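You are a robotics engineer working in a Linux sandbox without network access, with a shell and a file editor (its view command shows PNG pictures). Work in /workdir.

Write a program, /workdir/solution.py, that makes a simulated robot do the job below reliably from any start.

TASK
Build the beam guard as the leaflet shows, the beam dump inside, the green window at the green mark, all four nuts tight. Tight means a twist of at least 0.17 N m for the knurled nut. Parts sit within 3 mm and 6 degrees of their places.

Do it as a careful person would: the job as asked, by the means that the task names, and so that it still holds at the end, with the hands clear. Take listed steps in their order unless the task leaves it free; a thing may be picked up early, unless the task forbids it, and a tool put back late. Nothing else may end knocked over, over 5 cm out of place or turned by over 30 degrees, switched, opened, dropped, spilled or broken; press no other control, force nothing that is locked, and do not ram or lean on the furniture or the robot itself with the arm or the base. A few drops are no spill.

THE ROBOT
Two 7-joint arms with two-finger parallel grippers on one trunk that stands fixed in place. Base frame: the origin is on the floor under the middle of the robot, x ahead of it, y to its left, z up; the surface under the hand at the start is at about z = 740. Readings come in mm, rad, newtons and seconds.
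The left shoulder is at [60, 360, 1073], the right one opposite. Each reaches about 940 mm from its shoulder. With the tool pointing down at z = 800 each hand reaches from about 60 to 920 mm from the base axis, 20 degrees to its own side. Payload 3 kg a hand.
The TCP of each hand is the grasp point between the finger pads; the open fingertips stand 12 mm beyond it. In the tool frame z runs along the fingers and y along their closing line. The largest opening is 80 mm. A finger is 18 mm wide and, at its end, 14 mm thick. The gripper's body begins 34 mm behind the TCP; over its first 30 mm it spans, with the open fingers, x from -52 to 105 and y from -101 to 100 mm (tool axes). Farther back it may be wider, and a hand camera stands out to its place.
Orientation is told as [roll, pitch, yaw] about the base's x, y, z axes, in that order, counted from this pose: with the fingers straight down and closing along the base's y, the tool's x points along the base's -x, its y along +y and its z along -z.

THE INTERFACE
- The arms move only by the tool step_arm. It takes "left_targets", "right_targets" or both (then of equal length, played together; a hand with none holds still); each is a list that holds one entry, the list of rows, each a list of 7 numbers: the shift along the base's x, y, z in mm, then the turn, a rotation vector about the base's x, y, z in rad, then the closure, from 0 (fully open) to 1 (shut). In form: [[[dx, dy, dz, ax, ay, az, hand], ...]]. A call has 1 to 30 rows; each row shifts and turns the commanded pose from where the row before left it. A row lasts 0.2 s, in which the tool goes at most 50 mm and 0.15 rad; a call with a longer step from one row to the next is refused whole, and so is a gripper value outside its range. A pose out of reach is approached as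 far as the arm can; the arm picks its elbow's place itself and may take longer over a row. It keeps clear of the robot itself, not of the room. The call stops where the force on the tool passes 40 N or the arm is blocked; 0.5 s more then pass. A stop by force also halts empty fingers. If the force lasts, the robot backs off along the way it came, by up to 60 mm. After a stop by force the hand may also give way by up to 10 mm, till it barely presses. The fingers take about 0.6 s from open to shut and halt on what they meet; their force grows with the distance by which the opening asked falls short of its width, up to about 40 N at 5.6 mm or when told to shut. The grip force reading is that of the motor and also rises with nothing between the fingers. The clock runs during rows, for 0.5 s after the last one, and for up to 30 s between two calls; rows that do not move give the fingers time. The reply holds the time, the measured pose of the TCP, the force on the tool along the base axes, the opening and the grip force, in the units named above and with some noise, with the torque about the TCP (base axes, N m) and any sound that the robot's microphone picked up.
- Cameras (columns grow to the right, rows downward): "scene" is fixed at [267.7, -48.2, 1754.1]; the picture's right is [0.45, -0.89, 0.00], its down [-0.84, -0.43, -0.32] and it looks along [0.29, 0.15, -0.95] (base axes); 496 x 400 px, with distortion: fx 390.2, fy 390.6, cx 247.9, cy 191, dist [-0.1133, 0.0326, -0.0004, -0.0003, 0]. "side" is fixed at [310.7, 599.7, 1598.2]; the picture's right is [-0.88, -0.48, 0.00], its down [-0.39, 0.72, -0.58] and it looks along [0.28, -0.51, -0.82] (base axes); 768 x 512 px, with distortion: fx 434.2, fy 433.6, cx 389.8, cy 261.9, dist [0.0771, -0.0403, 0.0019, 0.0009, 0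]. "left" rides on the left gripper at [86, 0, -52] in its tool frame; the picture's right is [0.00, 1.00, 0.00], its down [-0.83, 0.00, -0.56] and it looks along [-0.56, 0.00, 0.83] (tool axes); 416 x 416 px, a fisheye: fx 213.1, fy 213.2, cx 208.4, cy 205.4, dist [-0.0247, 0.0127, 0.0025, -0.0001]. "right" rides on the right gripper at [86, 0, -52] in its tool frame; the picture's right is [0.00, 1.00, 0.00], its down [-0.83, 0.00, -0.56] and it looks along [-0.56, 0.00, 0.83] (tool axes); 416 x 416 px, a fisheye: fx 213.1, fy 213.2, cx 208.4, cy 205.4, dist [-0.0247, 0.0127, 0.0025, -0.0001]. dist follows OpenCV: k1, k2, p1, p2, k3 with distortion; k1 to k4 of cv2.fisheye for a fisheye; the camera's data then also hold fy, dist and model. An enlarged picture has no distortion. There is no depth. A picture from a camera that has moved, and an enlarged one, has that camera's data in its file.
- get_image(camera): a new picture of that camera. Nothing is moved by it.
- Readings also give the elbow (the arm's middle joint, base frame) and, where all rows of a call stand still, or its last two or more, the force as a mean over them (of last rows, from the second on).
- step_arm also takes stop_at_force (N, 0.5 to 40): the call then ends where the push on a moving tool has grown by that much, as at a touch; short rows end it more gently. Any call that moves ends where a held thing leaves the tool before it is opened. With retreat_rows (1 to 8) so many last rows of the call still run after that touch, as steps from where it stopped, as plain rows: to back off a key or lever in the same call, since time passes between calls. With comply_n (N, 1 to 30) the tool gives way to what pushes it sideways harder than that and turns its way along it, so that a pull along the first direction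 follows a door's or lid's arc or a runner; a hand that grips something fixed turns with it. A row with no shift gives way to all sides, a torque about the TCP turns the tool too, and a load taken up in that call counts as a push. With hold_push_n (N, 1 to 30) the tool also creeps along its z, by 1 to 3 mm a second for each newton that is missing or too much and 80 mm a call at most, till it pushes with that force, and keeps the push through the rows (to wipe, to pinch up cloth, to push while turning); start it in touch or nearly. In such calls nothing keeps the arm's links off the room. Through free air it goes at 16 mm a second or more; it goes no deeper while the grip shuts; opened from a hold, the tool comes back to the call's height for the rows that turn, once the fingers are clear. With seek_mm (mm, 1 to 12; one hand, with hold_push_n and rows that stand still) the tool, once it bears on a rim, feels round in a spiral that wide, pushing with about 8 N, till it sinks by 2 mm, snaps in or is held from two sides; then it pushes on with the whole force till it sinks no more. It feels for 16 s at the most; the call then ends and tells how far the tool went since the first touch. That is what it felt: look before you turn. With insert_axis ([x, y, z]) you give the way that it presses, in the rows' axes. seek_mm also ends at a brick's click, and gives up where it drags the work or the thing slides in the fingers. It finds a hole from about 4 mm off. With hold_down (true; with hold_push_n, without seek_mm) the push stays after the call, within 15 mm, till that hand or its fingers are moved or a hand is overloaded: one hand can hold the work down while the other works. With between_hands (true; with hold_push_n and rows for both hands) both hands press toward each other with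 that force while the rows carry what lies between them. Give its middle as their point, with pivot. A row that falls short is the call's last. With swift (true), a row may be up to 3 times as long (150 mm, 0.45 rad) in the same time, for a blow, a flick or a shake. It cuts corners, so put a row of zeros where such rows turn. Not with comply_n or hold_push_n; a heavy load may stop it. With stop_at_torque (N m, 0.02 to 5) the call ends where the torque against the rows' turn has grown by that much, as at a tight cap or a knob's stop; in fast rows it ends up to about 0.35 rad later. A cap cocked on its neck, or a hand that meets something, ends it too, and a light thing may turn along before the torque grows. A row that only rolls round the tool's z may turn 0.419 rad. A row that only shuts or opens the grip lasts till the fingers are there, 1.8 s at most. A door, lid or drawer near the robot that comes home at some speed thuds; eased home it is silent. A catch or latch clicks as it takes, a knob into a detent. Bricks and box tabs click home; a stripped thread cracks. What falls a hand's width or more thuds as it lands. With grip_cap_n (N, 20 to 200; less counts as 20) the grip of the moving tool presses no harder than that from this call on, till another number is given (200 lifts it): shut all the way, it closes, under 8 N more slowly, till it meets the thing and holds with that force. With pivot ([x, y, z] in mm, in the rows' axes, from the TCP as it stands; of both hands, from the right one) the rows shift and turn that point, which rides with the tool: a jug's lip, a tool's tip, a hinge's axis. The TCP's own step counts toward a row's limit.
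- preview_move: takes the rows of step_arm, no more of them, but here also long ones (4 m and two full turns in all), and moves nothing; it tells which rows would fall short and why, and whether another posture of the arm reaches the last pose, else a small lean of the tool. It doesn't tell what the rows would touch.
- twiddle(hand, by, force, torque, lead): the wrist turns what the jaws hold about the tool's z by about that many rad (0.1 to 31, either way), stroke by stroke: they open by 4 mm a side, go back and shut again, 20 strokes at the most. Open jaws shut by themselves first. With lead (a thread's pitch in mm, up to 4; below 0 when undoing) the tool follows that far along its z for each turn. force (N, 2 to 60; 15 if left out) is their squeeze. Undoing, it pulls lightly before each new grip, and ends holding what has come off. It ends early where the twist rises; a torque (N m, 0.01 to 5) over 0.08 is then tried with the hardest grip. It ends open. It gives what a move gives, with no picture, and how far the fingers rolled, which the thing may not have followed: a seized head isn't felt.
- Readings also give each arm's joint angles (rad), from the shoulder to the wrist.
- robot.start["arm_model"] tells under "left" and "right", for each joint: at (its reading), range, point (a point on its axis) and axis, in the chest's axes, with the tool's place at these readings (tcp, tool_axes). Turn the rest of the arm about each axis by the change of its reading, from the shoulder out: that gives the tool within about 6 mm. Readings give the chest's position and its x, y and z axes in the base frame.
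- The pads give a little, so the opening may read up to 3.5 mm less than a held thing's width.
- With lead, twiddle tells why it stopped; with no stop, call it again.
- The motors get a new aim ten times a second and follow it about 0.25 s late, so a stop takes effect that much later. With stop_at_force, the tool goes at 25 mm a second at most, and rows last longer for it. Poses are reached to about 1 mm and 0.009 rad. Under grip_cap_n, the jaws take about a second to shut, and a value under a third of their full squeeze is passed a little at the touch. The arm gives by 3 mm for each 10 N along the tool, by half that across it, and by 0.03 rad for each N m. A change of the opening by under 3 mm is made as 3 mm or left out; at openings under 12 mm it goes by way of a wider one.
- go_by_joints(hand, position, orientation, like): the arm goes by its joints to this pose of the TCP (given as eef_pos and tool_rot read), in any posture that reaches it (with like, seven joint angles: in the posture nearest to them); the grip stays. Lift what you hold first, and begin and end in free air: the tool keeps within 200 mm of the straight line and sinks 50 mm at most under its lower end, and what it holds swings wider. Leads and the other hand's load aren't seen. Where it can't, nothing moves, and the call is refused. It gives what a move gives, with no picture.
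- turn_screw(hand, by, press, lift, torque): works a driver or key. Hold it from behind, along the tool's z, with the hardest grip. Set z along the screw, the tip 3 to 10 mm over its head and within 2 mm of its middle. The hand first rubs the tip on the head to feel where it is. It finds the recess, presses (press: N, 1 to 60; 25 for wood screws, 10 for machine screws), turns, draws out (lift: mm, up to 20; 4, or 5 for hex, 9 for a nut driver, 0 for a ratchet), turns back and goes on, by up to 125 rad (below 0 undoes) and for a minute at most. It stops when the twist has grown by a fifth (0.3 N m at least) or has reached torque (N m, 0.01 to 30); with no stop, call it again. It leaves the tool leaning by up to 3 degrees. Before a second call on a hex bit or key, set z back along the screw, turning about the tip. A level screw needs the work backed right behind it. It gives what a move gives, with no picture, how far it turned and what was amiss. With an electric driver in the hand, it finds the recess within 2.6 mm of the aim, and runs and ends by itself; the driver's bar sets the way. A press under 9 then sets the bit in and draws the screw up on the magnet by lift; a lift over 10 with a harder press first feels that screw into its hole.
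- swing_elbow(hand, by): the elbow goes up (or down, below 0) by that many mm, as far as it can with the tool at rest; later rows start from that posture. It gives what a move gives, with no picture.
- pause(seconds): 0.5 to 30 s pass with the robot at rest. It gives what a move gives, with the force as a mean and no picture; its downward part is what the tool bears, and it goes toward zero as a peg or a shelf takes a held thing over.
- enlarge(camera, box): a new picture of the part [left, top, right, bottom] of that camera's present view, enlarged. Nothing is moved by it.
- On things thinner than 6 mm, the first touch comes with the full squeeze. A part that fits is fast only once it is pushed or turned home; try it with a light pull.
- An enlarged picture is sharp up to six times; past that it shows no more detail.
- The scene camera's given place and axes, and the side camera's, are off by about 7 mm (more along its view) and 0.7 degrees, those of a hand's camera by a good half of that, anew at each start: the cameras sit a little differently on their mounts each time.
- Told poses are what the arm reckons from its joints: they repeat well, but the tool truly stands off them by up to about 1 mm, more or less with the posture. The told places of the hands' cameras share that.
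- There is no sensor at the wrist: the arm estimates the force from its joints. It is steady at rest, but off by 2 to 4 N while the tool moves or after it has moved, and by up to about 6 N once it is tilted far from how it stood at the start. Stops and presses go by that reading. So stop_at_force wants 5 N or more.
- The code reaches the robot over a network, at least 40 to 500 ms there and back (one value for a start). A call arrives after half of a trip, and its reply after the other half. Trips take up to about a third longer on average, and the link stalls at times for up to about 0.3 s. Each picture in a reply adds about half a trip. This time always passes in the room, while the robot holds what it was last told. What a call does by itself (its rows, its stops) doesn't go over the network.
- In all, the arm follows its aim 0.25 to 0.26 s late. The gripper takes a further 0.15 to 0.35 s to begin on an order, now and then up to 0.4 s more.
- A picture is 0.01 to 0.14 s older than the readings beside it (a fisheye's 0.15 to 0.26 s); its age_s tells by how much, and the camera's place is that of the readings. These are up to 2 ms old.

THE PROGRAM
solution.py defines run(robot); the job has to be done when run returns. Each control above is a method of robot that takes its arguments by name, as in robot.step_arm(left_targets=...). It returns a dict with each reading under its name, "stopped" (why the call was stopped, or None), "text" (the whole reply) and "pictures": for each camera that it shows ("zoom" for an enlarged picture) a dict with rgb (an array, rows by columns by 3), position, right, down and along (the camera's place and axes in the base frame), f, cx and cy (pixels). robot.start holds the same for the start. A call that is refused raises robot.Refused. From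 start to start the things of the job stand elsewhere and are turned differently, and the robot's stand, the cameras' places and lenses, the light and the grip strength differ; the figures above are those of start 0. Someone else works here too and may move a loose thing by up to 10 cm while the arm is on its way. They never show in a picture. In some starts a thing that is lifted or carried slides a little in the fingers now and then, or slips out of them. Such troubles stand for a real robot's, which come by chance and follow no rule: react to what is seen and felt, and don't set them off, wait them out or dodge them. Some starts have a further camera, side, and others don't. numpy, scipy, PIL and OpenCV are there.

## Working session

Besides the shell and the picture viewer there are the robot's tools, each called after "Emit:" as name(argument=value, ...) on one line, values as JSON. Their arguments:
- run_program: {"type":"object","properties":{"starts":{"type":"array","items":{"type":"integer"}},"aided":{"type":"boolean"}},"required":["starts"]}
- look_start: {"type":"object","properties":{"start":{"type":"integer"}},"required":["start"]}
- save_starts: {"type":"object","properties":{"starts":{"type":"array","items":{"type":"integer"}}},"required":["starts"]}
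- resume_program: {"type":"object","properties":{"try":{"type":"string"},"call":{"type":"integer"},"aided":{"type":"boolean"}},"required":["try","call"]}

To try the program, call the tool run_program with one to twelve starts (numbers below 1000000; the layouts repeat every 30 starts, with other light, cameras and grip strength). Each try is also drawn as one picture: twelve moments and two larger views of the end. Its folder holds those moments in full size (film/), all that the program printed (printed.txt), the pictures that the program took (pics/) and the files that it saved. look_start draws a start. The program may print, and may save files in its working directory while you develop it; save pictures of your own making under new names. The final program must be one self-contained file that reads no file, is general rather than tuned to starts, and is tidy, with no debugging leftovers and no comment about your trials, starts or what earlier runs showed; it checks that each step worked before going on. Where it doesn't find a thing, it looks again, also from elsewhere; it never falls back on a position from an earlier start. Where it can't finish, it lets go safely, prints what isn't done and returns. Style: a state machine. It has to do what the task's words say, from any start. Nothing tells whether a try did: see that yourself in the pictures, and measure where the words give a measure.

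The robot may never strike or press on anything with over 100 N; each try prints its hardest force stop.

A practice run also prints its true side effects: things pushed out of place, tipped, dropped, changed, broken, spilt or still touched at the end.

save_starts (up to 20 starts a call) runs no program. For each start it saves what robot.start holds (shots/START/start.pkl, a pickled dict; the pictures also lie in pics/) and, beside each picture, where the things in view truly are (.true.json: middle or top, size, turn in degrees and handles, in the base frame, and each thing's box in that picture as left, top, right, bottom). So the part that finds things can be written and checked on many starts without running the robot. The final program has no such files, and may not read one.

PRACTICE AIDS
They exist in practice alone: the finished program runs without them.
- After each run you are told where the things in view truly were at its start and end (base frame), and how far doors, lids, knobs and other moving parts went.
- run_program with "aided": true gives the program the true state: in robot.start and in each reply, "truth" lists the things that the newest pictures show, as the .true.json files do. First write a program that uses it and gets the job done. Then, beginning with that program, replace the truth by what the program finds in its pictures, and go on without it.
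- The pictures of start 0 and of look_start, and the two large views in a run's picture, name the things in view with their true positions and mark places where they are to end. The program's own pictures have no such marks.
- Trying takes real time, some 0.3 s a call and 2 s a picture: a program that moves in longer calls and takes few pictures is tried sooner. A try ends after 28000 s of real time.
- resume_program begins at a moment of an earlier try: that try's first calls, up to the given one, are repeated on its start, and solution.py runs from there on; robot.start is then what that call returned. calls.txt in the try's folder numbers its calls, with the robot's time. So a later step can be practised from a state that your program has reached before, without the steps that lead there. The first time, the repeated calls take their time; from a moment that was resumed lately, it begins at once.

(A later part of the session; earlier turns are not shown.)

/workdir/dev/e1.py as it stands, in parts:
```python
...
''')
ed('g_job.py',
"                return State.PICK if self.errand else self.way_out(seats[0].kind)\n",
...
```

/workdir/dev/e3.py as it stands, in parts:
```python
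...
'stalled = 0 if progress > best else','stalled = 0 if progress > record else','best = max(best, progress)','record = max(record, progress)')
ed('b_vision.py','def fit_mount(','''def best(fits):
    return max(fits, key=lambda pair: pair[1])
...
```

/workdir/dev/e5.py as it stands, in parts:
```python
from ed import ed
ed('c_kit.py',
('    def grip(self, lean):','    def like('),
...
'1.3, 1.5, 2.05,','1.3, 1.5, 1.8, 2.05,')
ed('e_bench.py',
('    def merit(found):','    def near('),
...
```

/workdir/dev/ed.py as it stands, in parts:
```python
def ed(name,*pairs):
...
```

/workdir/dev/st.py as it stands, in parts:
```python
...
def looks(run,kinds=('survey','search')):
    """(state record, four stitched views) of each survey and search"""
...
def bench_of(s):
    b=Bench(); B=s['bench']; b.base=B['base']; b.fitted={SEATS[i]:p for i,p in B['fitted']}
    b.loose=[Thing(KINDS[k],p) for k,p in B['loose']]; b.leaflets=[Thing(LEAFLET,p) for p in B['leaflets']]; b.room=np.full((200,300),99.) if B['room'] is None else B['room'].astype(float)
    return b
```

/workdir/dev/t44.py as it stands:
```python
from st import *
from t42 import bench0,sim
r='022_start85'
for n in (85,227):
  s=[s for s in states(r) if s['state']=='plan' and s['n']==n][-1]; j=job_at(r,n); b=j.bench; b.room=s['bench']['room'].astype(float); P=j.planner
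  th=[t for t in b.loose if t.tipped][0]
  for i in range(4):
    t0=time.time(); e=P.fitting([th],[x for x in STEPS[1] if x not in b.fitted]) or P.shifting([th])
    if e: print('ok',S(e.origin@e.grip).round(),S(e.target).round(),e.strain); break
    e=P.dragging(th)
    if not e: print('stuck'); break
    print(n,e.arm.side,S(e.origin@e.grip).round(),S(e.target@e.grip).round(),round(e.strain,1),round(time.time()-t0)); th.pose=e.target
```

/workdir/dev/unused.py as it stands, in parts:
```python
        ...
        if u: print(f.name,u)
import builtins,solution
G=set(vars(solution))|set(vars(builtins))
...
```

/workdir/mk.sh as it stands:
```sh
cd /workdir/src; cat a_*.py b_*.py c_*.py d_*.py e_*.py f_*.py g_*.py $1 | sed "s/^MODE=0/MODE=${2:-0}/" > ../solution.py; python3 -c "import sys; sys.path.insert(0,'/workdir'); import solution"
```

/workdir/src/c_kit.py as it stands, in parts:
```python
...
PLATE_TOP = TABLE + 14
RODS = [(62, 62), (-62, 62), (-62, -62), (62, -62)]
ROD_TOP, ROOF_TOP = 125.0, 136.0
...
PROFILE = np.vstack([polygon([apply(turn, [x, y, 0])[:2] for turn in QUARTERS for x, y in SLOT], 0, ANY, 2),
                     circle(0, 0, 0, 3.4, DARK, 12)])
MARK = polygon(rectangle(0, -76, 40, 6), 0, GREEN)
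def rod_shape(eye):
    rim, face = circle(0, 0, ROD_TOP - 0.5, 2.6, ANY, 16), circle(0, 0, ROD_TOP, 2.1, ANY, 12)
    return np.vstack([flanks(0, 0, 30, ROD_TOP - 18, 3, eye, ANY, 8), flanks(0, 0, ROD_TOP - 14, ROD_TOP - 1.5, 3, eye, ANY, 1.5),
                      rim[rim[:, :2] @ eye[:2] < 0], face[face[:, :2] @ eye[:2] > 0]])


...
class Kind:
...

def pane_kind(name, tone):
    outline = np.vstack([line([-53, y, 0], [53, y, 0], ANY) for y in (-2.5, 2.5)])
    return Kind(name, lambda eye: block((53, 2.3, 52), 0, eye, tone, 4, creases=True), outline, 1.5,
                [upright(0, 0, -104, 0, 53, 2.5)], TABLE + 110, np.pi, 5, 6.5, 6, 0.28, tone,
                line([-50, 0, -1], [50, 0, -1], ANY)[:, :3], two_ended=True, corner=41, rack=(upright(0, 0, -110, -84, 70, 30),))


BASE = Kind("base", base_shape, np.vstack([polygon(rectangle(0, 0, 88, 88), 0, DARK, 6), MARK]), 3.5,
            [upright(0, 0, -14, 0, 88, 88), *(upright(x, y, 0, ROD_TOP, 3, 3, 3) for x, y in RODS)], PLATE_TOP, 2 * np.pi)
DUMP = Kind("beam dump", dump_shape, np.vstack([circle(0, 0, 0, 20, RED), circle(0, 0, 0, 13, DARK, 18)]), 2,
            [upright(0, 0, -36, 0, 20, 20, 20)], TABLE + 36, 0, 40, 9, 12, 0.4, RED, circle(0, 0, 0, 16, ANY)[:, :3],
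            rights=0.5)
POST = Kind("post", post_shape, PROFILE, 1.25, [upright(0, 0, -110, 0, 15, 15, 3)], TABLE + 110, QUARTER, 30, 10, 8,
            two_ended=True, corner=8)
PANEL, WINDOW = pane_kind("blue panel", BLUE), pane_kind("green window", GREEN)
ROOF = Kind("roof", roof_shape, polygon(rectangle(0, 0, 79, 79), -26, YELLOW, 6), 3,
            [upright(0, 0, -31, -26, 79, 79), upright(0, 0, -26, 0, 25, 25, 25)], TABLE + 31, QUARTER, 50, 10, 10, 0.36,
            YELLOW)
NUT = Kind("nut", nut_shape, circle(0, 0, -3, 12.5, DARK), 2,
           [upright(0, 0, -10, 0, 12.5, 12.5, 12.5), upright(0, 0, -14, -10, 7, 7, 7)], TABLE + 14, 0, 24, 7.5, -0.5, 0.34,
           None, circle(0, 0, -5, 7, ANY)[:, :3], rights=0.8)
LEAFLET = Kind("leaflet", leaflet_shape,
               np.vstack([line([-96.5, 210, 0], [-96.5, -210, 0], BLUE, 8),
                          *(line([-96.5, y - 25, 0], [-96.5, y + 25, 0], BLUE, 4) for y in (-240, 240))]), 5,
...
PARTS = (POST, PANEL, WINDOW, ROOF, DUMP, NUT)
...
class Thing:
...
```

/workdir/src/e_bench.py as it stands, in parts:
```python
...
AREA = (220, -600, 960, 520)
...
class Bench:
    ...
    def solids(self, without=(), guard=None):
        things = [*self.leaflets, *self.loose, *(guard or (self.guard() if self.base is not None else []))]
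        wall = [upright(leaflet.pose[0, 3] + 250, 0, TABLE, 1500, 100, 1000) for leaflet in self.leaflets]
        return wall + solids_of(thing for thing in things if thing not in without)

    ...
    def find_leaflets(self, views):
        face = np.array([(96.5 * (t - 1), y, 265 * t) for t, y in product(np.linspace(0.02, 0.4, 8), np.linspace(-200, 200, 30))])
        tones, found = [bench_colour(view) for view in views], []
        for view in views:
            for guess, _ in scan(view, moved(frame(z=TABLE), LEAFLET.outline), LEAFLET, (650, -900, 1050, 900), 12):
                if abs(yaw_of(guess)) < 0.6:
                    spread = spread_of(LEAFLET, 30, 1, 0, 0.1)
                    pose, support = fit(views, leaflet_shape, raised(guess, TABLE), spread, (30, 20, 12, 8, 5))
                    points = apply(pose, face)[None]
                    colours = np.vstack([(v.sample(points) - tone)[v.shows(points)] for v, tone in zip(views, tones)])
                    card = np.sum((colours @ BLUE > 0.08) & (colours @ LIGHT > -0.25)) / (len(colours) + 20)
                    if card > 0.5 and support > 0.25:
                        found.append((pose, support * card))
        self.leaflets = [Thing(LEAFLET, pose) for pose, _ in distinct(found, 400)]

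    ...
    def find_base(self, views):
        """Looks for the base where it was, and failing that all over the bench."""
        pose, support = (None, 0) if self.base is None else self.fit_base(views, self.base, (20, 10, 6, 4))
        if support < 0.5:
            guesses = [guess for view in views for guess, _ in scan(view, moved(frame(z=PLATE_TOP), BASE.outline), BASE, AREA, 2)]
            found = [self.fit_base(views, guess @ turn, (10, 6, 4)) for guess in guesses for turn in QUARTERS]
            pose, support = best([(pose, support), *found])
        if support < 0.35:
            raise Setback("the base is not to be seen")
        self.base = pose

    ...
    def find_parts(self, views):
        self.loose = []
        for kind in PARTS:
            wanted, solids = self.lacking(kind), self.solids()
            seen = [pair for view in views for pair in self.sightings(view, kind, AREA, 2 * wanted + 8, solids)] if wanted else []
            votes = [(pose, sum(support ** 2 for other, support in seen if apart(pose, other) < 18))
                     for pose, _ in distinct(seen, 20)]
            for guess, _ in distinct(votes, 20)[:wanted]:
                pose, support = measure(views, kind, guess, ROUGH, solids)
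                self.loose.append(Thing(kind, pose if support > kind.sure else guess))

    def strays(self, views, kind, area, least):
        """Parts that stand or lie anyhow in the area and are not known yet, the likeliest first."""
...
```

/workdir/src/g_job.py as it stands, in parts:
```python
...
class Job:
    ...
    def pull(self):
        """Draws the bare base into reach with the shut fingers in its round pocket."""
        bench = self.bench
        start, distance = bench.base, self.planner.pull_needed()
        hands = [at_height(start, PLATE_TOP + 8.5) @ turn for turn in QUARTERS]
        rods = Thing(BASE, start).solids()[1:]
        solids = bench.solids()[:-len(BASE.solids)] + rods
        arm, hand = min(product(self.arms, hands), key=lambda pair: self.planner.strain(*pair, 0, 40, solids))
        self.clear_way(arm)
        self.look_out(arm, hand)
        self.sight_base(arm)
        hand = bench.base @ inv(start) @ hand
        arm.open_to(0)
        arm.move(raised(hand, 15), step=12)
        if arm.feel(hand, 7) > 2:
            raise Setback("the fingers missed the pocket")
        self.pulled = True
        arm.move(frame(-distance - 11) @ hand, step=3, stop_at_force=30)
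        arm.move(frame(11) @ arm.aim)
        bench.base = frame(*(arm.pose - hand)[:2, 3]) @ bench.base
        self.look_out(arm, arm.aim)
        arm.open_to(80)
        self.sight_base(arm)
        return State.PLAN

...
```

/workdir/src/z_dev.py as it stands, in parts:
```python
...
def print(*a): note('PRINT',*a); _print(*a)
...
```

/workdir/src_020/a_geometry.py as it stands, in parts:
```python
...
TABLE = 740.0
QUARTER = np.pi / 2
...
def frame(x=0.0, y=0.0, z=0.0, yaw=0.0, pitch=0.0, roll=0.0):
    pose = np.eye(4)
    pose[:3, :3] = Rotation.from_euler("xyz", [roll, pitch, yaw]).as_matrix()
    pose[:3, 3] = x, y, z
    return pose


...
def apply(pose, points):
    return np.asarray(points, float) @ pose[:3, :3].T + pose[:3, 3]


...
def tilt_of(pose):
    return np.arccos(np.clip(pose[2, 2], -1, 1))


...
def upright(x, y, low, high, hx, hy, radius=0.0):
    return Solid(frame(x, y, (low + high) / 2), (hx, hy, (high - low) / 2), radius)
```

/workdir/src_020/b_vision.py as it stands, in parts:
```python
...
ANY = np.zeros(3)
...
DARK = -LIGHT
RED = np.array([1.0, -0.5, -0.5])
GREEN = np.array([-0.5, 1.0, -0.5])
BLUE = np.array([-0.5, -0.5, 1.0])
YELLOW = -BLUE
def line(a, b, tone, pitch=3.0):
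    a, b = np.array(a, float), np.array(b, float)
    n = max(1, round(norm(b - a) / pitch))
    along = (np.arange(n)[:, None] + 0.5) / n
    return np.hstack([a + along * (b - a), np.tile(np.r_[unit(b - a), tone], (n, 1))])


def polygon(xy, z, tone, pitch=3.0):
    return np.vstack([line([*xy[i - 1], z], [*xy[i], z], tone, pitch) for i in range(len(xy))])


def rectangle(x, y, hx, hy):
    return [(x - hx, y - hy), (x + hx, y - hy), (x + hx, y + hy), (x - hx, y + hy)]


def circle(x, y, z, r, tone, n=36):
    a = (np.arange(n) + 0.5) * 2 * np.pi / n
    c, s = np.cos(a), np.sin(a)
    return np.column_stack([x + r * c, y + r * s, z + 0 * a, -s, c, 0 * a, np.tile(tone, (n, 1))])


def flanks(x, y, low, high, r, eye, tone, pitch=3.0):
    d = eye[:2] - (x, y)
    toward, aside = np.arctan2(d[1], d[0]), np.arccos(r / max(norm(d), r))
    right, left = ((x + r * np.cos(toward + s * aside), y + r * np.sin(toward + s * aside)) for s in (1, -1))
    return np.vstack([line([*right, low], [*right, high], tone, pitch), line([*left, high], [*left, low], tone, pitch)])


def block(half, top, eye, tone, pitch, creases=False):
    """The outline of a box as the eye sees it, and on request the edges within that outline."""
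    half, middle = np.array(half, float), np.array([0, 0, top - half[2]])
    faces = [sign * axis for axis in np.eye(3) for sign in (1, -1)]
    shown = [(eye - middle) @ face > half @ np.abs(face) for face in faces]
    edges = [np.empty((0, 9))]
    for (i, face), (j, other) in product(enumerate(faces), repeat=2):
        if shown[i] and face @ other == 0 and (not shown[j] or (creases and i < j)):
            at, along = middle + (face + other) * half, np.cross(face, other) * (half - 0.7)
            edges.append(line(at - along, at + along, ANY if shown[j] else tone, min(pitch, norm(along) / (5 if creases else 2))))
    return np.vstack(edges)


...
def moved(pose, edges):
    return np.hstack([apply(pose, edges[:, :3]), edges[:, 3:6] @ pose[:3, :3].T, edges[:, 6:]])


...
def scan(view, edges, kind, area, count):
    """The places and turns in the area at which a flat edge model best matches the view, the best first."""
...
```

```bash
cd /workdir/dev; python3 - <<'E'
from ed import ed
ed('b_vision.py','''            edges.append(line(at - along, at + along, ANY if shown[j] else tone, min(pitch, norm(along) / (5 if creases else 2))))
''','''            spacing = min(pitch, norm(along) / (5 if creases else 2))
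            edges.append(line(at - along, at + along, ANY if shown[j] else tone, spacing))
''')
ed('c_kit.py','''    return np.vstack([flanks(0, 0, 30, ROD_TOP - 18, 3, eye, ANY, 8), flanks(0, 0, ROD_TOP - 14, ROD_TOP - 1.5, 3, eye, ANY, 1.5),
''','''    return np.vstack([flanks(0, 0, 30, ROD_TOP - 18, 3, eye, ANY, 8),
                      flanks(0, 0, ROD_TOP - 14, ROD_TOP - 1.5, 3, eye, ANY, 1.5),
''',('def pane_kind','LEAFLET = Kind'),'''def pane_kind(name, tone):
    outline = np.vstack([line([-53, y, 0], [53, y, 0], ANY) for y in (-2.5, 2.5)])
    return Kind(name, lambda eye: block((53, 2.3, 52), 0, eye, tone, 4, creases=True), outline, 1.5,
                [upright(0, 0, -104, 0, 53, 2.5)], TABLE + 110, np.pi, width=5, play=6.5, depth=6, sure=0.28, paint=tone,
                patch=line([-50, 0, -1], [50, 0, -1], ANY)[:, :3], two_ended=True, corner=41,
                rack=(upright(0, 0, -110, -84, 70, 30),))


BASE = Kind("base", base_shape, np.vstack([polygon(rectangle(0, 0, 88, 88), 0, DARK, 6), MARK]), 3.5,
            [upright(0, 0, -14, 0, 88, 88), *(upright(x, y, 0, ROD_TOP, 3, 3, 3) for x, y in RODS)], PLATE_TOP, 2 * np.pi)
DUMP = Kind("beam dump", dump_shape, np.vstack([circle(0, 0, 0, 20, RED), circle(0, 0, 0, 13, DARK, 18)]), 2,
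            [upright(0, 0, -36, 0, 20, 20, 20)], TABLE + 36, 0,
            width=40, play=9, depth=12, paint=RED, patch=circle(0, 0, 0, 16, ANY)[:, :3], rights=0.5)
POST = Kind("post", post_shape, PROFILE, 1.25, [upright(0, 0, -110, 0, 15, 15, 3)], TABLE + 110, QUARTER,
            width=30, play=10, depth=8, two_ended=True, corner=8)
PANEL, WINDOW = pane_kind("blue panel", BLUE), pane_kind("green window", GREEN)
ROOF = Kind("roof", roof_shape, polygon(rectangle(0, 0, 79, 79), -26, YELLOW, 6), 3,
            [upright(0, 0, -31, -26, 79, 79), upright(0, 0, -26, 0, 25, 25, 25)], TABLE + 31, QUARTER,
            width=50, play=10, depth=10, sure=0.36, paint=YELLOW)
NUT = Kind("nut", nut_shape, circle(0, 0, -3, 12.5, DARK), 2,
           [upright(0, 0, -10, 0, 12.5, 12.5, 12.5), upright(0, 0, -14, -10, 7, 7, 7)], TABLE + 14, 0,
           width=24, play=7.5, depth=-0.5, sure=0.34, patch=circle(0, 0, -5, 7, ANY)[:, :3], rights=0.8)
''')
ed('e_bench.py','''        face = np.array([(96.5 * (t - 1), y, 265 * t) for t, y in product(np.linspace(0.02, 0.4, 8), np.linspace(-200, 200, 30))])
''','''        face = [(96.5 * (t - 1), y, 265 * t) for t in np.linspace(0.02, 0.4, 8) for y in np.linspace(-200, 200, 30)]
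''','''            guesses = [guess for view in views for guess, _ in scan(view, moved(frame(z=PLATE_TOP), BASE.outline), BASE, AREA, 2)]
''','''            outline = moved(frame(z=PLATE_TOP), BASE.outline)
            guesses = [guess for view in views for guess, _ in scan(view, outline, BASE, AREA, 2)]
''','''        for kind in PARTS:
            wanted, solids''','''        for kind in filter(self.lacking, PARTS):
            wanted, solids''',' 2 * wanted + 8, solids)] if wanted else []',' 2 * wanted + 8, solids)]',
'''        things = [*self.leaflets, *self.loose, *(guard or (self.guard() if self.base is not None else []))]
''','''        if guard is None:
            guard = [] if self.base is None else self.guard()
        things = [*self.leaflets, *self.loose, *guard]
''')
ed('g_job.py','''        rods = Thing(BASE, start).solids()[1:]
        solids = bench.solids()[:-len(BASE.solids)] + rods
''','''        _, *rods = Thing(BASE, start).solids()
        solids = bench.solids(guard=[]) + rods
''')
E
cd /workdir; sh mk.sh;  awk 'length>128{print FILENAME":"FNR": "$0}' src/[a-g]_*.py; sed -i 's/^import builtins,solution/import sys; sys.path.insert(0,"\/workdir"); import builtins,solution/' dev/unused.py; python3 dev/unused.py; cd dev; python3 t44.py 2>&1 | tail -5 | cut -c1-200
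cat > t50.py <<'E'
from st import *
run='025_start110'
for s,nx,get in looks(run,('search',)):
    b=bench_of(s); V=get(); k,p=s['leads'][0]; k=KINDS[k]; x,y,_=apply(p,k.middle); t=time.time()
    b.loose=[th for th in b.loose if not (th.kind is WINDOW and th.pose[0,3]<560) and not (th.kind is PANEL and tilt_of(th.pose)>.1)]
    print(s['n'],k.name,[S(th.pose).round() for th in b.strays(V,k,(x-220,y-220,x+220,y+220),k.sure)],f'{time.time()-t:.0f}s')
E
python3 t50.py | sed 's/array//g; s/  */ /g'
```

```text
once: ['pick', 'search', 'drag', 'check', 'tighten', 'set_down', 'pull']
leaflet_shape {'eye'}
<sys>:0: UserWarning: Gimbal lock detected. Setting third angle to zero since it is not possible to uniquely determine all angles.
85 right [742. -23. 781.   0.   0. -12.] [697. -98. 781.   0.   0. -49.] 8.5 16
ok [697. -98. 760.   0.   4.  41.] [425. 240. 758.  -0.  90.   0.] 13.329803818835693
227 right [742. -23. 781.   0.   0. -12.] [697.  37. 781.   0.   0.  61.] 21.4 31
ok [716.  27. 760.  -0.   4. -29.] [505. 270. 758.  -0.  90.   0.] 15.461576487485825
240 blue panel [([ 551., -158., 850., -0., 0., 83.]), ([ 666., -170., 858., 10., 10., 71.])] 17s
297 blue panel [([ 676., -173., 849., -0., -0., 83.]), ([ 551., -159., 849., 0., 0., 83.])] 21s
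323 blue panel [([ 676., -173., 850., -0., -0., 83.]), ([ 551., -159., 849., -0., 0., 83.])] 21s
394 blue panel [([ 551., -158., 850., 0., 0., 83.])] 14s
449 blue panel [([ 551., -158., 849., 0., -0., 83.]), ([ 692., -188., 768., 86., -0., 83.]), ([ 574., -173., 766., -89., -3., 83.])] 19s
750 nut [([399., 47., 754., 0., -0., 0.])] 14s
```

```bash
cd /workdir; cp -r src src_026; sh mk.sh z_dev.py 0
```

```text
(no output)
```

Emit:
run_program(starts=[120,121,122,125,126,128,129,130,132,133,136,140])

```text
start 120: the program ran to its end; ended at 1717 s after 985 calls; force stops 0; side effects: none; picture: runs/026_start120/film.png
truly, at the start (base frame, mm): guard base middle [590.0, 39.0, 809.0], turned -87.0 degrees; beam dump middle [663.0, 266.0, 758.0], turned -107.0 degrees; guard panel middle [660.0, -135.0, 798.0], turned -90.0 degrees; guard panel middle [534.0, -135.0, 798.0], turned -90.0 degrees; guard panel middle [618.0, -135.0, 798.0], turned -90.0 degrees; laser window middle [576.0, -135.0, 798.0], turned -90.0 degrees; slotted post middle [633.0, -252.0, 795.0], turned -58.0 degrees; slotted post middle [390.0, -141.0, 795.0], turned -40.0 degrees; slotted post middle [455.0, -65.0, 795.0], turned 148.0 degrees; slotted post middle [751.0, 254.0, 795.0], turned -40.0 degrees; guard roof middle [416.0, 331.0, 755.0], turned 18.0 degrees; knurled nut middle [337.0, 162.0, 747.0], turned -78.0 degrees; knurled nut middle [446.0, 121.0, 755.0], turned -97.0 degrees; knurled nut middle [363.0, 37.0, 747.0], turned 69.0 degrees; knurled nut middle [368.0, -51.0, 747.0], turned 153.0 degrees; end stop middle [567.0, -330.0, 767.0], turned 0.0 degrees
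truly, at the end (base frame, mm): guard base middle [589.0, 39.0, 809.0], turned -88.0 degrees; beam dump middle [589.0, 38.0, 766.0], turned 106.0 degrees; guard panel middle [587.0, 101.0, 806.0], turned -177.0 degrees; guard panel middle [592.0, -23.0, 806.0], turned -177.0 degrees; guard panel middle [651.0, 41.0, 806.0], turned -88.0 degrees; laser window middle [527.0, 35.0, 806.0], turned -88.0 degrees; slotted post middle [529.0, -26.0, 804.0], turned -88.0 degrees; slotted post middle [524.0, 98.0, 804.0], turned 2.0 degrees; slotted post middle [653.0, -20.0, 804.0], turned -178.0 degrees; slotted post middle [648.0, 103.0, 804.0], turned 3.0 degrees; guard roof middle [588.0, 39.0, 874.0], turned 2.0 degrees; knurled nut middle [653.0, -21.0, 871.0], turned 161.0 degrees; knurled nut middle [648.0, 103.0, 871.0], turned 30.0 degrees; knurled nut middle [524.0, 98.0, 871.0], turned -38.0 degrees; knurled nut middle [529.0, -26.0, 871.0], turned 103.0 degrees; clamp bar middle [436.0, -600.0, 761.0], turned -90.0 degrees
The post stops 131 mm over its place.
The post stops 131 mm over its place.
The post stops 131 mm over its place.
The post stops 131 mm over its place.
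The post stops 131 mm over its place.
The beam guard is built and its nuts are tight.

start 121: the program ran to its end; ended at 1441 s after 771 calls; force stops 0; side effects: none; picture: runs/026_start121/film.png
truly, at the start (base frame, mm): guard base middle [506.0, -127.0, 809.0], turned -91.0 degrees; beam dump middle [631.0, 82.0, 758.0], turned 163.0 degrees; guard panel middle [632.0, -300.0, 798.0], turned -89.0 degrees; guard panel middle [506.0, -303.0, 798.0], turned -89.0 degrees; guard panel middle [590.0, -301.0, 798.0], turned -89.0 degrees; laser window middle [548.0, -302.0, 798.0], turned -89.0 degrees; slotted post middle [414.0, -382.0, 795.0], turned -10.0 degrees; slotted post middle [477.0, -458.0, 795.0], turned 121.0 degrees; slotted post middle [441.0, -285.0, 795.0], turned 16.0 degrees; slotted post middle [659.0, 4.0, 795.0], turned -173.0 degrees; guard roof middle [427.0, 93.0, 755.0], turned -52.0 degrees; knurled nut middle [381.0, -61.0, 747.0], turned -158.0 degrees; knurled nut middle [316.0, -58.0, 747.0], turned 151.0 degrees; knurled nut middle [289.0, -169.0, 747.0], turned 169.0 degrees; knurled nut middle [361.0, -312.0, 755.0], turned -9.0 degrees; end stop middle [517.0, -530.0, 767.0], turned 0.0 degrees
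truly, at the end (base frame, mm): guard base middle [506.0, -127.0, 809.0], turned -91.0 degrees; beam dump middle [506.0, -127.0, 766.0], turned 102.0 degrees; guard panel middle [506.0, -187.0, 806.0], turned 179.0 degrees; guard panel middle [507.0, -64.0, 806.0], turned 179.0 degrees; guard panel middle [567.0, -128.0, 806.0], turned -91.0 degrees; laser window middle [440.0, -260.0, 759.0], turned -83.0 degrees; slotted post middle [567.0, -189.0, 804.0], turned -92.0 degrees; slotted post middle [569.0, -66.0, 804.0], turned -1.0 degrees; slotted post middle [443.0, -187.0, 804.0], turned -90.0 degrees; slotted post middle [445.0, -64.0, 804.0], turned 89.0 degrees; guard roof middle [427.0, 93.0, 755.0], turned -52.0 degrees; knurled nut middle [380.0, 240.0, 747.0], turned -8.0 degrees; knurled nut middle [316.0, -58.0, 747.0], turned 151.0 degrees; knurled nut middle [289.0, -169.0, 747.0], turned 169.0 degrees; knurled nut middle [361.0, -312.0, 755.0], turned -9.0 degrees; vee block middle [463.0, -577.0, 762.0], turned 0.0 degrees
INSERT: the post has slipped out
INSERT: the green window has slipped out
PLAN: no green window is to be had
PLAN: no green window is to be had
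PLAN: no green window is to be had
PLAN: no green window is to be had
PLAN: no green window is to be had
PLAN: no green window is to be had
PLAN: no green window is to be had
PLAN: no green window is to be had
Not done: green window not fitted, roof not fitted, nut not fitted, nut not fitted, nut not fitted, nut not fitted

start 122: the program ran to its end; ended at 1665 s after 1027 calls; force stops 0; side effects: none; picture: runs/026_start122/film.png
truly, at the start (base frame, mm): guard base middle [546.0, 66.0, 809.0], turned -86.0 degrees; beam dump middle [596.0, 377.0, 758.0], turned 13.0 degrees; guard panel middle [617.0, -179.0, 798.0], turned -93.0 degrees; guard panel middle [491.0, -172.0, 798.0], turned -93.0 degrees; guard panel middle [575.0, -176.0, 798.0], turned -93.0 degrees; laser window middle [533.0, -174.0, 798.0], turned -93.0 degrees; slotted post middle [340.0, 47.0, 795.0], turned -19.0 degrees; slotted post middle [430.0, -171.0, 795.0], turned -29.0 degrees; slotted post middle [380.0, -51.0, 795.0], turned -4.0 degrees; slotted post middle [664.0, 276.0, 795.0], turned -102.0 degrees; guard roof middle [446.0, 297.0, 755.0], turned 91.0 degrees; knurled nut middle [426.0, 160.0, 751.0], turned -168.0 degrees; knurled nut middle [412.0, 91.0, 755.0], turned -90.0 degrees; knurled nut middle [412.0, 49.0, 755.0], turned -90.0 degrees; knurled nut middle [412.0, 7.0, 755.0], turned -90.0 degrees; panel rack middle [554.0, -175.0, 753.0], turned -93.0 degrees
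truly, at the end (base frame, mm): guard base middle [545.0, 67.0, 809.0], turned -87.0 degrees; beam dump middle [546.0, 66.0, 766.0], turned -150.0 degrees; guard panel middle [550.0, 5.0, 806.0], turned -177.0 degrees; guard panel middle [543.0, 128.0, 806.0], turned 3.0 degrees; guard panel middle [607.0, 70.0, 806.0], turned -87.0 degrees; laser window middle [484.0, 64.0, 806.0], turned -87.0 degrees; slotted post middle [487.0, 1.0, 804.0], turned -177.0 degrees; slotted post middle [611.0, 8.0, 804.0], turned 3.0 degrees; slotted post middle [604.0, 132.0, 804.0], turned 3.0 degrees; slotted post middle [480.0, 125.0, 804.0], turned 3.0 degrees; guard roof middle [546.0, 66.0, 874.0], turned -87.0 degrees; knurled nut middle [480.0, 125.0, 871.0], turned 160.0 degrees; knurled nut middle [604.0, 132.0, 871.0], turned -161.0 degrees; knurled nut middle [611.0, 8.0, 871.0], turned 54.0 degrees; knurled nut middle [487.0, 2.0, 871.0], turned -140.0 degrees; clamp bar middle [436.0, -600.0, 761.0], turned -90.0 degrees
The beam guard is built and its nuts are tight.

start 125: the program ran to its end; ended at 1737 s after 1078 calls; force stops 0; side effects: none; picture: runs/026_start125/film.png
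truly, at the start (base frame, mm): guard base middle [616.0, -64.0, 809.0], turned -93.0 degrees; beam dump middle [701.0, 108.0, 758.0], turned 129.0 degrees; guard panel middle [702.0, -280.0, 798.0], turned -102.0 degrees; guard panel middle [578.0, -254.0, 798.0], turned -102.0 degrees; guard panel middle [661.0, -272.0, 798.0], turned -102.0 degrees; laser window middle [619.0, -263.0, 798.0], turned -102.0 degrees; slotted post middle [502.0, -412.0, 795.0], turned -85.0 degrees; slotted post middle [796.0, -371.0, 795.0], turned -75.0 degrees; slotted post middle [443.0, -293.0, 795.0], turned 157.0 degrees; slotted post middle [704.0, 189.0, 795.0], turned -120.0 degrees; guard roof middle [548.0, 159.0, 755.0], turned 86.0 degrees; knurled nut middle [461.0, 20.0, 755.0], turned 107.0 degrees; knurled nut middle [381.0, -181.0, 747.0], turned 52.0 degrees; knurled nut middle [440.0, -50.0, 755.0], turned 38.0 degrees; knurled nut middle [473.0, -165.0, 747.0], turned -69.0 degrees; vee block middle [563.0, -527.0, 762.0], turned 0.0 degrees
truly, at the end (base frame, mm): guard base middle [615.0, -65.0, 809.0], turned -93.0 degrees; beam dump middle [615.0, -65.0, 766.0], turned -114.0 degrees; guard panel middle [618.0, -3.0, 806.0], turned -3.0 degrees; guard panel middle [612.0, -128.0, 806.0], turned 177.0 degrees; guard panel middle [677.0, -68.0, 806.0], turned -93.0 degrees; laser window middle [553.0, -63.0, 806.0], turned -93.0 degrees; slotted post middle [550.0, -124.0, 804.0], turned -4.0 degrees; slotted post middle [680.0, -7.0, 804.0], turned 177.0 degrees; slotted post middle [674.0, -131.0, 804.0], turned -4.0 degrees; slotted post middle [557.0, 0.0, 804.0], turned 87.0 degrees; guard roof middle [616.0, -66.0, 874.0], turned -93.0 degrees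; knurled nut middle [680.0, -7.0, 871.0], turned 170.0 degrees; knurled nut middle [556.0, 0.0, 871.0], turned 5.0 degrees; knurled nut middle [673.0, -130.0, 871.0], turned 81.0 degrees; knurled nut middle [550.0, -124.0, 871.0], turned -53.0 degrees; spacer sleeve middle [440.0, -630.0, 761.0], turned -90.0 degrees
The post stops 131 mm over its place.
PICK: the fingers met something beside the nut
The beam guard is built and its nuts are tight.

start 126: the program ran to its end; ended at 1522 s after 903 calls; force stops 0; side effects: none; picture: runs/026_start126/film.png
truly, at the start (base frame, mm): guard base middle [615.0, 62.0, 809.0], turned 9.0 degrees; beam dump middle [616.0, 215.0, 758.0], turned -137.0 degrees; guard panel middle [696.0, -145.0, 798.0], turned -99.0 degrees; guard panel middle [571.0, -127.0, 798.0], turned -99.0 degrees; guard panel middle [654.0, -139.0, 798.0], turned -99.0 degrees; laser window middle [613.0, -133.0, 798.0], turned -99.0 degrees; slotted post middle [595.0, -258.0, 795.0], turned -123.0 degrees; slotted post middle [433.0, -142.0, 795.0], turned 0.0 degrees; slotted post middle [397.0, -57.0, 795.0], turned 75.0 degrees; slotted post middle [716.0, 230.0, 795.0], turned 54.0 degrees; guard roof middle [463.0, 367.0, 755.0], turned 104.0 degrees; knurled nut middle [434.0, 187.0, 747.0], turned -91.0 degrees; knurled nut middle [470.0, 8.0, 755.0], turned -98.0 degrees; knurled nut middle [433.0, 104.0, 747.0], turned 25.0 degrees; knurled nut middle [458.0, -75.0, 755.0], turned -98.0 degrees; end stop middle [617.0, -330.0, 767.0], turned 0.0 degrees
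truly, at the end (base frame, mm): guard base middle [614.0, 62.0, 809.0], turned 9.0 degrees; beam dump middle [615.0, 62.0, 766.0], turned 172.0 degrees; guard panel middle [605.0, 124.0, 806.0], turned -172.0 degrees; guard panel middle [553.0, 52.0, 806.0], turned -81.0 degrees; guard panel middle [676.0, 73.0, 806.0], turned -81.0 degrees; laser window middle [625.0, 1.0, 806.0], turned -171.0 degrees; slotted post middle [563.0, -9.0, 804.0], turned -171.0 degrees; slotted post middle [666.0, 133.0, 804.0], turned 99.0 degrees; slotted post middle [544.0, 114.0, 804.0], turned -171.0 degrees; slotted post middle [685.0, 10.0, 804.0], turned -171.0 degrees; guard roof middle [614.0, 63.0, 874.0], turned -171.0 degrees; knurled nut middle [563.0, -9.0, 871.0], turned -161.0 degrees; knurled nut middle [685.0, 11.0, 871.0], turned 174.0 degrees; knurled nut middle [544.0, 114.0, 871.0], turned -83.0 degrees; knurled nut middle [666.0, 133.0, 871.0], turned -89.0 degrees; thick washer middle [440.0, -560.0, 757.0], turned -90.0 degrees
The beam guard is built and its nuts are tight.

start 128: the program ran to its end; ended at 1439 s after 944 calls; force stops 0; side effects: none; picture: runs/026_start128/film.png
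truly, at the start (base frame, mm): guard base middle [653.0, 9.0, 809.0], turned 15.0 degrees; beam dump middle [670.0, 167.0, 758.0], turned -116.0 degrees; guard panel middle [720.0, -211.0, 798.0], turned -88.0 degrees; guard panel middle [595.0, -216.0, 798.0], turned -88.0 degrees; guard panel middle [679.0, -213.0, 798.0], turned -88.0 degrees; laser window middle [637.0, -214.0, 798.0], turned -88.0 degrees; slotted post middle [402.0, 174.0, 795.0], turned -147.0 degrees; slotted post middle [530.0, -185.0, 795.0], turned -19.0 degrees; slotted post middle [450.0, -192.0, 795.0], turned 5.0 degrees; slotted post middle [742.0, 287.0, 795.0], turned -56.0 degrees; guard roof middle [483.0, 335.0, 755.0], turned -76.0 degrees; knurled nut middle [483.0, 183.0, 747.0], turned -2.0 degrees; knurled nut middle [382.0, 44.0, 747.0], turned -77.0 degrees; knurled nut middle [512.0, -50.0, 747.0], turned 76.0 degrees; knurled nut middle [401.0, -79.0, 747.0], turned -23.0 degrees; panel rack middle [658.0, -214.0, 753.0], turned -88.0 degrees
truly, at the end (base frame, mm): guard base middle [653.0, 10.0, 809.0], turned 15.0 degrees; beam dump middle [653.0, 9.0, 766.0], turned 5.0 degrees; guard panel middle [636.0, 69.0, 806.0], turned -165.0 degrees; guard panel middle [593.0, -7.0, 806.0], turned -75.0 degrees; guard panel middle [713.0, 27.0, 806.0], turned -75.0 degrees; laser window middle [670.0, -50.0, 806.0], turned -165.0 degrees; slotted post middle [609.0, -67.0, 804.0], turned 106.0 degrees; slotted post middle [729.0, -33.0, 804.0], turned 16.0 degrees; slotted post middle [696.0, 86.0, 804.0], turned -74.0 degrees; slotted post middle [577.0, 53.0, 804.0], turned -74.0 degrees; guard roof middle [653.0, 9.0, 874.0], turned -74.0 degrees; knurled nut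 middle [609.0, -67.0, 871.0], turned -171.0 degrees; knurled nut middle [696.0, 86.0, 871.0], turned 0.0 degrees; knurled nut middle [729.0, -34.0, 871.0], turned -35.0 degrees; knurled nut middle [576.0, 53.0, 871.0], turned 48.0 degrees; spacer sleeve middle [440.0, -570.0, 761.0], turned -90.0 degrees
The nut stops 8 mm over its place.
The beam guard is built and its nuts are tight.

start 129: the program ran to its end; ended at 2575 s after 1450 calls; force stops 0; side effects: none; picture: runs/026_start129/film.png
truly, at the start (base frame, mm): guard base middle [523.0, 103.0, 809.0], turned -88.0 degrees; beam dump middle [622.0, 293.0, 758.0], turned 160.0 degrees; guard panel middle [554.0, -107.0, 798.0], turned -70.0 degrees; guard panel middle [436.0, -151.0, 798.0], turned -70.0 degrees; guard panel middle [514.0, -121.0, 798.0], turned -70.0 degrees; laser window middle [475.0, -136.0, 798.0], turned -70.0 degrees; slotted post middle [340.0, -116.0, 795.0], turned -103.0 degrees; slotted post middle [654.0, -22.0, 795.0], turned -169.0 degrees; slotted post middle [704.0, -218.0, 795.0], turned 67.0 degrees; slotted post middle [729.0, 337.0, 795.0], turned 9.0 degrees; guard roof middle [455.0, 332.0, 755.0], turned 9.0 degrees; knurled nut middle [304.0, 32.0, 747.0], turned -92.0 degrees; knurled nut middle [363.0, 133.0, 750.0], turned 3.0 degrees; knurled nut middle [390.0, 13.0, 755.0], turned 33.0 degrees; knurled nut middle [337.0, -55.0, 747.0], turned 110.0 degrees; scrap tray middle [567.0, 500.0, 752.0], turned -90.0 degrees
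truly, at the end (base frame, mm): guard base middle [522.0, 103.0, 809.0], turned -88.0 degrees; beam dump middle [522.0, 103.0, 766.0], turned -62.0 degrees; guard panel middle [524.0, 40.0, 806.0], turned -178.0 degrees; guard panel middle [583.0, 104.0, 806.0], turned -88.0 degrees; guard panel middle [521.0, 166.0, 806.0], turned 2.0 degrees; laser window middle [460.0, 102.0, 806.0], turned -89.0 degrees; slotted post middle [586.0, 43.0, 804.0], turned -88.0 degrees; slotted post middle [582.0, 167.0, 804.0], turned 1.0 degrees; slotted post middle [462.0, 39.0, 804.0], turned 2.0 degrees; slotted post middle [458.0, 163.0, 804.0], turned 92.0 degrees; guard roof middle [522.0, 102.0, 874.0], turned 2.0 degrees; knurled nut middle [458.0, 163.0, 871.0], turned -53.0 degrees; knurled nut middle [462.0, 39.0, 871.0], turned 166.0 degrees; knurled nut middle [585.0, 43.0, 871.0], turned 171.0 degrees; knurled nut middle [582.0, 167.0, 871.0], turned 59.0 degrees; clamp bar middle [386.0, -600.0, 761.0], turned -90.0 degrees
The beam dump is not where it was seen.
INSERT: the beam dump has slipped out
solution.py:1271: UserWarning: Gimbal lock detected. Setting third angle to zero since it is not possible to uniquely determine all angles.
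  state = getattr(self, state.name.lower())()
SET_DOWN: the left arm was held up (out of reach)
The beam dump is not where it was seen.
INSERT: the beam dump has slipped out
INSERT: the post has slipped out
The post is not where it was seen.
The nut stops 8 mm over its place.
The beam guard is built and its nuts are tight.

start 130: the program ran to its end; ended at 1748 s after 1168 calls; force stops 0; side effects: none; picture: runs/026_start130/film.png
truly, at the start (base frame, mm): guard base middle [652.0, 0.0, 809.0], turned -171.0 degrees; beam dump middle [743.0, 232.0, 758.0], turned 20.0 degrees; guard panel middle [722.0, -208.0, 798.0], turned -78.0 degrees; guard panel middle [599.0, -234.0, 798.0], turned -78.0 degrees; guard panel middle [681.0, -217.0, 798.0], turned -78.0 degrees; laser window middle [640.0, -225.0, 798.0], turned -78.0 degrees; slotted post middle [387.0, -155.0, 795.0], turned -67.0 degrees; slotted post middle [505.0, -240.0, 795.0], turned 46.0 degrees; slotted post middle [441.0, -238.0, 795.0], turned 130.0 degrees; slotted post middle [663.0, 246.0, 795.0], turned -162.0 degrees; guard roof middle [501.0, 269.0, 755.0], turned 27.0 degrees; knurled nut middle [500.0, 48.0, 747.0], turned -56.0 degrees; knurled nut middle [515.0, 105.0, 747.0], turned -179.0 degrees; knurled nut middle [460.0, -114.0, 747.0], turned -11.0 degrees; knurled nut middle [489.0, -171.0, 747.0], turned 162.0 degrees; panel rack middle [661.0, -221.0, 753.0], turned -78.0 degrees
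truly, at the end (base frame, mm): guard base middle [650.0, -1.0, 809.0], turned -171.0 degrees; beam dump middle [651.0, -2.0, 766.0], turned -136.0 degrees; guard panel middle [660.0, -62.0, 806.0], turned -171.0 degrees; guard panel middle [590.0, -12.0, 806.0], turned -82.0 degrees; guard panel middle [711.0, 9.0, 806.0], turned -82.0 degrees; laser window middle [641.0, 61.0, 806.0], turned 9.0 degrees; slotted post middle [598.0, -72.0, 804.0], turned -81.0 degrees; slotted post middle [720.0, -53.0, 804.0], turned 8.0 degrees; slotted post middle [702.0, 69.0, 804.0], turned -172.0 degrees; slotted post middle [579.0, 51.0, 804.0], turned 100.0 degrees; guard roof middle [651.0, -1.0, 874.0], turned -171.0 degrees; knurled nut middle [721.0, -53.0, 871.0], turned 27.0 degrees; knurled nut middle [702.0, 69.0, 871.0], turned 169.0 degrees; knurled nut middle [579.0, 51.0, 871.0], turned 5.0 degrees; knurled nut middle [598.0, -72.0, 871.0], turned -128.0 degrees; spacer sleeve middle [440.0, -570.0, 761.0], turned -90.0 degrees
The post stops 58 mm over its place.
The post stops 79 mm over its place.
The post stops 83 mm over its place.
The post stops 130 mm over its place.
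The post stops 130 mm over its place.
The post stops 96 mm over its place.
The post stops 130 mm over its place.
The post stops 98 mm over its place.
The post stops 130 mm over its place.
The post stops 130 mm over its place.
The post stops 129 mm over its place.
The post stops 130 mm over its place.
INSERT: the post does not go in
The beam guard is built and its nuts are tight.

start 132: the program ran to its end; ended at 1750 s after 1151 calls; force stops 0; side effects: none; picture: runs/026_start132/film.png
truly, at the start (base frame, mm): guard base middle [730.0, -42.0, 809.0], turned -3.0 degrees; beam dump middle [741.0, 107.0, 758.0], turned 6.0 degrees; guard panel middle [716.0, -238.0, 798.0], turned -79.0 degrees; guard panel middle [592.0, -262.0, 798.0], turned -79.0 degrees; guard panel middle [674.0, -246.0, 798.0], turned -79.0 degrees; laser window middle [633.0, -254.0, 798.0], turned -79.0 degrees; slotted post middle [488.0, -153.0, 795.0], turned 106.0 degrees; slotted post middle [433.0, -27.0, 795.0], turned -79.0 degrees; slotted post middle [496.0, -294.0, 795.0], turned 84.0 degrees; slotted post middle [578.0, 53.0, 795.0], turned -145.0 degrees; guard roof middle [583.0, 219.0, 755.0], turned 21.0 degrees; knurled nut middle [440.0, 92.0, 747.0], turned -5.0 degrees; knurled nut middle [599.0, -13.0, 747.0], turned -77.0 degrees; knurled nut middle [437.0, -103.0, 747.0], turned -106.0 degrees; knurled nut middle [593.0, -74.0, 747.0], turned -150.0 degrees; panel rack middle [654.0, -250.0, 753.0], turned -79.0 degrees
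truly, at the end (base frame, mm): guard base middle [686.0, -41.0, 809.0], turned -3.0 degrees; beam dump middle [686.0, -41.0, 766.0], turned 93.0 degrees; guard panel middle [690.0, 21.0, 806.0], turned 176.0 degrees; guard panel middle [625.0, -38.0, 806.0], turned -93.0 degrees; guard panel middle [748.0, -43.0, 806.0], turned -93.0 degrees; laser window middle [685.0, -102.0, 806.0], turned 177.0 degrees; slotted post middle [628.0, 24.0, 804.0], turned 177.0 degrees; slotted post middle [621.0, -100.0, 804.0], turned -93.0 degrees; slotted post middle [752.0, 17.0, 804.0], turned 87.0 degrees; slotted post middle [745.0, -106.0, 804.0], turned 87.0 degrees; guard roof middle [686.0, -42.0, 874.0], turned -93.0 degrees; knurled nut middle [621.0, -100.0, 871.0], turned 123.0 degrees; knurled nut middle [752.0, 17.0, 871.0], turned 120.0 degrees; knurled nut middle [628.0, 24.0, 871.0], turned -40.0 degrees; knurled nut middle [745.0, -107.0, 871.0], turned 165.0 degrees; spacer sleeve middle [490.0, -580.0, 761.0], turned -90.0 degrees
INSERT: the post has slipped out
The nut stops 8 mm over its place.
The nut stops 12 mm over its place.
The nut stops 9 mm over its place.
The beam guard is built and its nuts are tight.

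start 133: the program ran to its end; ended at 1437 s after 921 calls; force stops 0; side effects: none; picture: runs/026_start133/film.png
truly, at the start (base frame, mm): guard base middle [494.0, 46.0, 809.0], turned -93.0 degrees; beam dump middle [568.0, 238.0, 758.0], turned -145.0 degrees; guard panel middle [633.0, -132.0, 798.0], turned -88.0 degrees; guard panel middle [507.0, -137.0, 798.0], turned -88.0 degrees; guard panel middle [591.0, -133.0, 798.0], turned -88.0 degrees; laser window middle [549.0, -135.0, 798.0], turned -88.0 degrees; slotted post middle [299.0, -178.0, 795.0], turned 162.0 degrees; slotted post middle [386.0, -145.0, 795.0], turned -174.0 degrees; slotted post middle [447.0, -268.0, 795.0], turned 69.0 degrees; slotted post middle [664.0, 89.0, 795.0], turned -76.0 degrees; guard roof middle [419.0, 302.0, 755.0], turned 156.0 degrees; knurled nut middle [292.0, 142.0, 747.0], turned -133.0 degrees; knurled nut middle [283.0, 34.0, 747.0], turned 158.0 degrees; knurled nut middle [357.0, 61.0, 755.0], turned -95.0 degrees; knurled nut middle [380.0, -87.0, 747.0], turned 119.0 degrees; end stop middle [517.0, -330.0, 767.0], turned 0.0 degrees
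truly, at the end (base frame, mm): guard base middle [494.0, 46.0, 809.0], turned -93.0 degrees; beam dump middle [495.0, 46.0, 766.0], turned -73.0 degrees; guard panel middle [556.0, 44.0, 806.0], turned -93.0 degrees; guard panel middle [490.0, -16.0, 806.0], turned 178.0 degrees; guard panel middle [497.0, 108.0, 806.0], turned 177.0 degrees; laser window middle [433.0, 49.0, 806.0], turned -93.0 degrees; slotted post middle [559.0, 105.0, 804.0], turned -93.0 degrees; slotted post middle [553.0, -18.0, 804.0], turned -3.0 degrees; slotted post middle [429.0, -13.0, 804.0], turned -3.0 degrees; slotted post middle [435.0, 111.0, 804.0], turned -92.0 degrees; guard roof middle [494.0, 45.0, 874.0], turned 177.0 degrees; knurled nut middle [435.0, 111.0, 871.0], turned -89.0 degrees; knurled nut middle [429.0, -13.0, 871.0], turned 36.0 degrees; knurled nut middle [559.0, 105.0, 871.0], turned -29.0 degrees; knurled nut middle [553.0, -19.0, 871.0], turned 113.0 degrees; clamp bar middle [386.0, -600.0, 761.0], turned -90.0 degrees
The beam guard is built and its nuts are tight.

start 136: the program ran to its end; ended at 1625 s after 1046 calls; force stops 0; side effects: none; picture: runs/026_start136/film.png
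truly, at the start (base frame, mm): guard base middle [550.0, -156.0, 809.0], turned 86.0 degrees; beam dump middle [638.0, -5.0, 758.0], turned -134.0 degrees; guard panel middle [704.0, -344.0, 798.0], turned -92.0 degrees; guard panel middle [578.0, -339.0, 798.0], turned -92.0 degrees; guard panel middle [662.0, -343.0, 798.0], turned -92.0 degrees; laser window middle [620.0, -341.0, 798.0], turned -92.0 degrees; slotted post middle [441.0, -321.0, 795.0], turned -22.0 degrees; slotted post middle [372.0, -375.0, 795.0], turned -150.0 degrees; slotted post middle [498.0, -309.0, 795.0], turned -84.0 degrees; slotted post middle [538.0, -18.0, 795.0], turned -59.0 degrees; guard roof middle [433.0, 139.0, 755.0], turned -46.0 degrees; knurled nut middle [409.0, -33.0, 755.0], turned -91.0 degrees; knurled nut middle [356.0, -177.0, 747.0], turned 105.0 degrees; knurled nut middle [418.0, -239.0, 747.0], turned -71.0 degrees; knurled nut middle [362.0, -324.0, 747.0], turned 99.0 degrees; vee block middle [513.0, -577.0, 762.0], turned 0.0 degrees
truly, at the end (base frame, mm): guard base middle [550.0, -156.0, 809.0], turned 86.0 degrees; beam dump middle [550.0, -156.0, 766.0], turned -107.0 degrees; guard panel middle [546.0, -218.0, 806.0], turned -4.0 degrees; guard panel middle [554.0, -95.0, 806.0], turned -4.0 degrees; guard panel middle [487.0, -151.0, 806.0], turned -94.0 degrees; laser window middle [611.0, -160.0, 806.0], turned -94.0 degrees; slotted post middle [492.0, -90.0, 804.0], turned -94.0 degrees; slotted post middle [484.0, -214.0, 804.0], turned 177.0 degrees; slotted post middle [607.0, -221.0, 804.0], turned -93.0 degrees; slotted post middle [615.0, -98.0, 804.0], turned -93.0 degrees; guard roof middle [550.0, -156.0, 874.0], turned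 176.0 degrees; knurled nut middle [608.0, -222.0, 871.0], turned 125.0 degrees; knurled nut middle [492.0, -90.0, 871.0], turned -171.0 degrees; knurled nut middle [484.0, -214.0, 871.0], turned -138.0 degrees; knurled nut middle [615.0, -98.0, 871.0], turned -87.0 degrees; spacer sleeve middle [390.0, -680.0, 761.0], turned -90.0 degrees
The nut stops 9 mm over its place.
The nut stops 9 mm over its place.
The nut stops 8 mm over its place.
The nut stops 9 mm over its place.
The nut stops 9 mm over its place.
The beam guard is built and its nuts are tight.

start 140: the program ran to its end; ended at 1597 s after 1036 calls; force stops 0; side effects: none; picture: runs/026_start140/film.png
truly, at the start (base frame, mm): guard base middle [607.0, 22.0, 809.0], turned -88.0 degrees; beam dump middle [739.0, 209.0, 758.0], turned -81.0 degrees; guard panel middle [676.0, -174.0, 798.0], turned -97.0 degrees; guard panel middle [551.0, -159.0, 798.0], turned -97.0 degrees; guard panel middle [635.0, -169.0, 798.0], turned -97.0 degrees; laser window middle [593.0, -164.0, 798.0], turned -97.0 degrees; slotted post middle [703.0, -298.0, 795.0], turned 36.0 degrees; slotted post middle [405.0, -226.0, 795.0], turned 96.0 degrees; slotted post middle [488.0, -188.0, 795.0], turned 107.0 degrees; slotted post middle [514.0, 148.0, 795.0], turned -79.0 degrees; guard roof middle [488.0, 285.0, 755.0], turned 70.0 degrees; knurled nut middle [388.0, 75.0, 747.0], turned 163.0 degrees; knurled nut middle [444.0, 72.0, 755.0], turned -90.0 degrees; knurled nut middle [359.0, 21.0, 747.0], turned -179.0 degrees; knurled nut middle [402.0, -60.0, 747.0], turned 93.0 degrees; end stop middle [617.0, -380.0, 767.0], turned 0.0 degrees
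truly, at the end (base frame, mm): guard base middle [607.0, 23.0, 809.0], turned -87.0 degrees; beam dump middle [607.0, 24.0, 766.0], turned 176.0 degrees; guard panel middle [605.0, 85.0, 806.0], turned -178.0 degrees; guard panel middle [611.0, -40.0, 806.0], turned -178.0 degrees; guard panel middle [670.0, 26.0, 806.0], turned -87.0 degrees; laser window middle [546.0, 21.0, 806.0], turned -87.0 degrees; slotted post middle [548.0, -42.0, 804.0], turned -88.0 degrees; slotted post middle [543.0, 82.0, 804.0], turned 93.0 degrees; slotted post middle [672.0, -37.0, 804.0], turned 92.0 degrees; slotted post middle [666.0, 87.0, 804.0], turned 4.0 degrees; guard roof middle [607.0, 22.0, 874.0], turned -177.0 degrees; knurled nut middle [548.0, -42.0, 871.0], turned 21.0 degrees; knurled nut middle [666.0, 88.0, 871.0], turned 65.0 degrees; knurled nut middle [672.0, -36.0, 871.0], turned 16.0 degrees; knurled nut middle [542.0, 82.0, 871.0], turned 15.0 degrees; spacer sleeve middle [440.0, -570.0, 761.0], turned -90.0 degrees
PICK: the post has slipped out
The nut is not where it was seen.
The beam guard is built and its nuts are tight.
```

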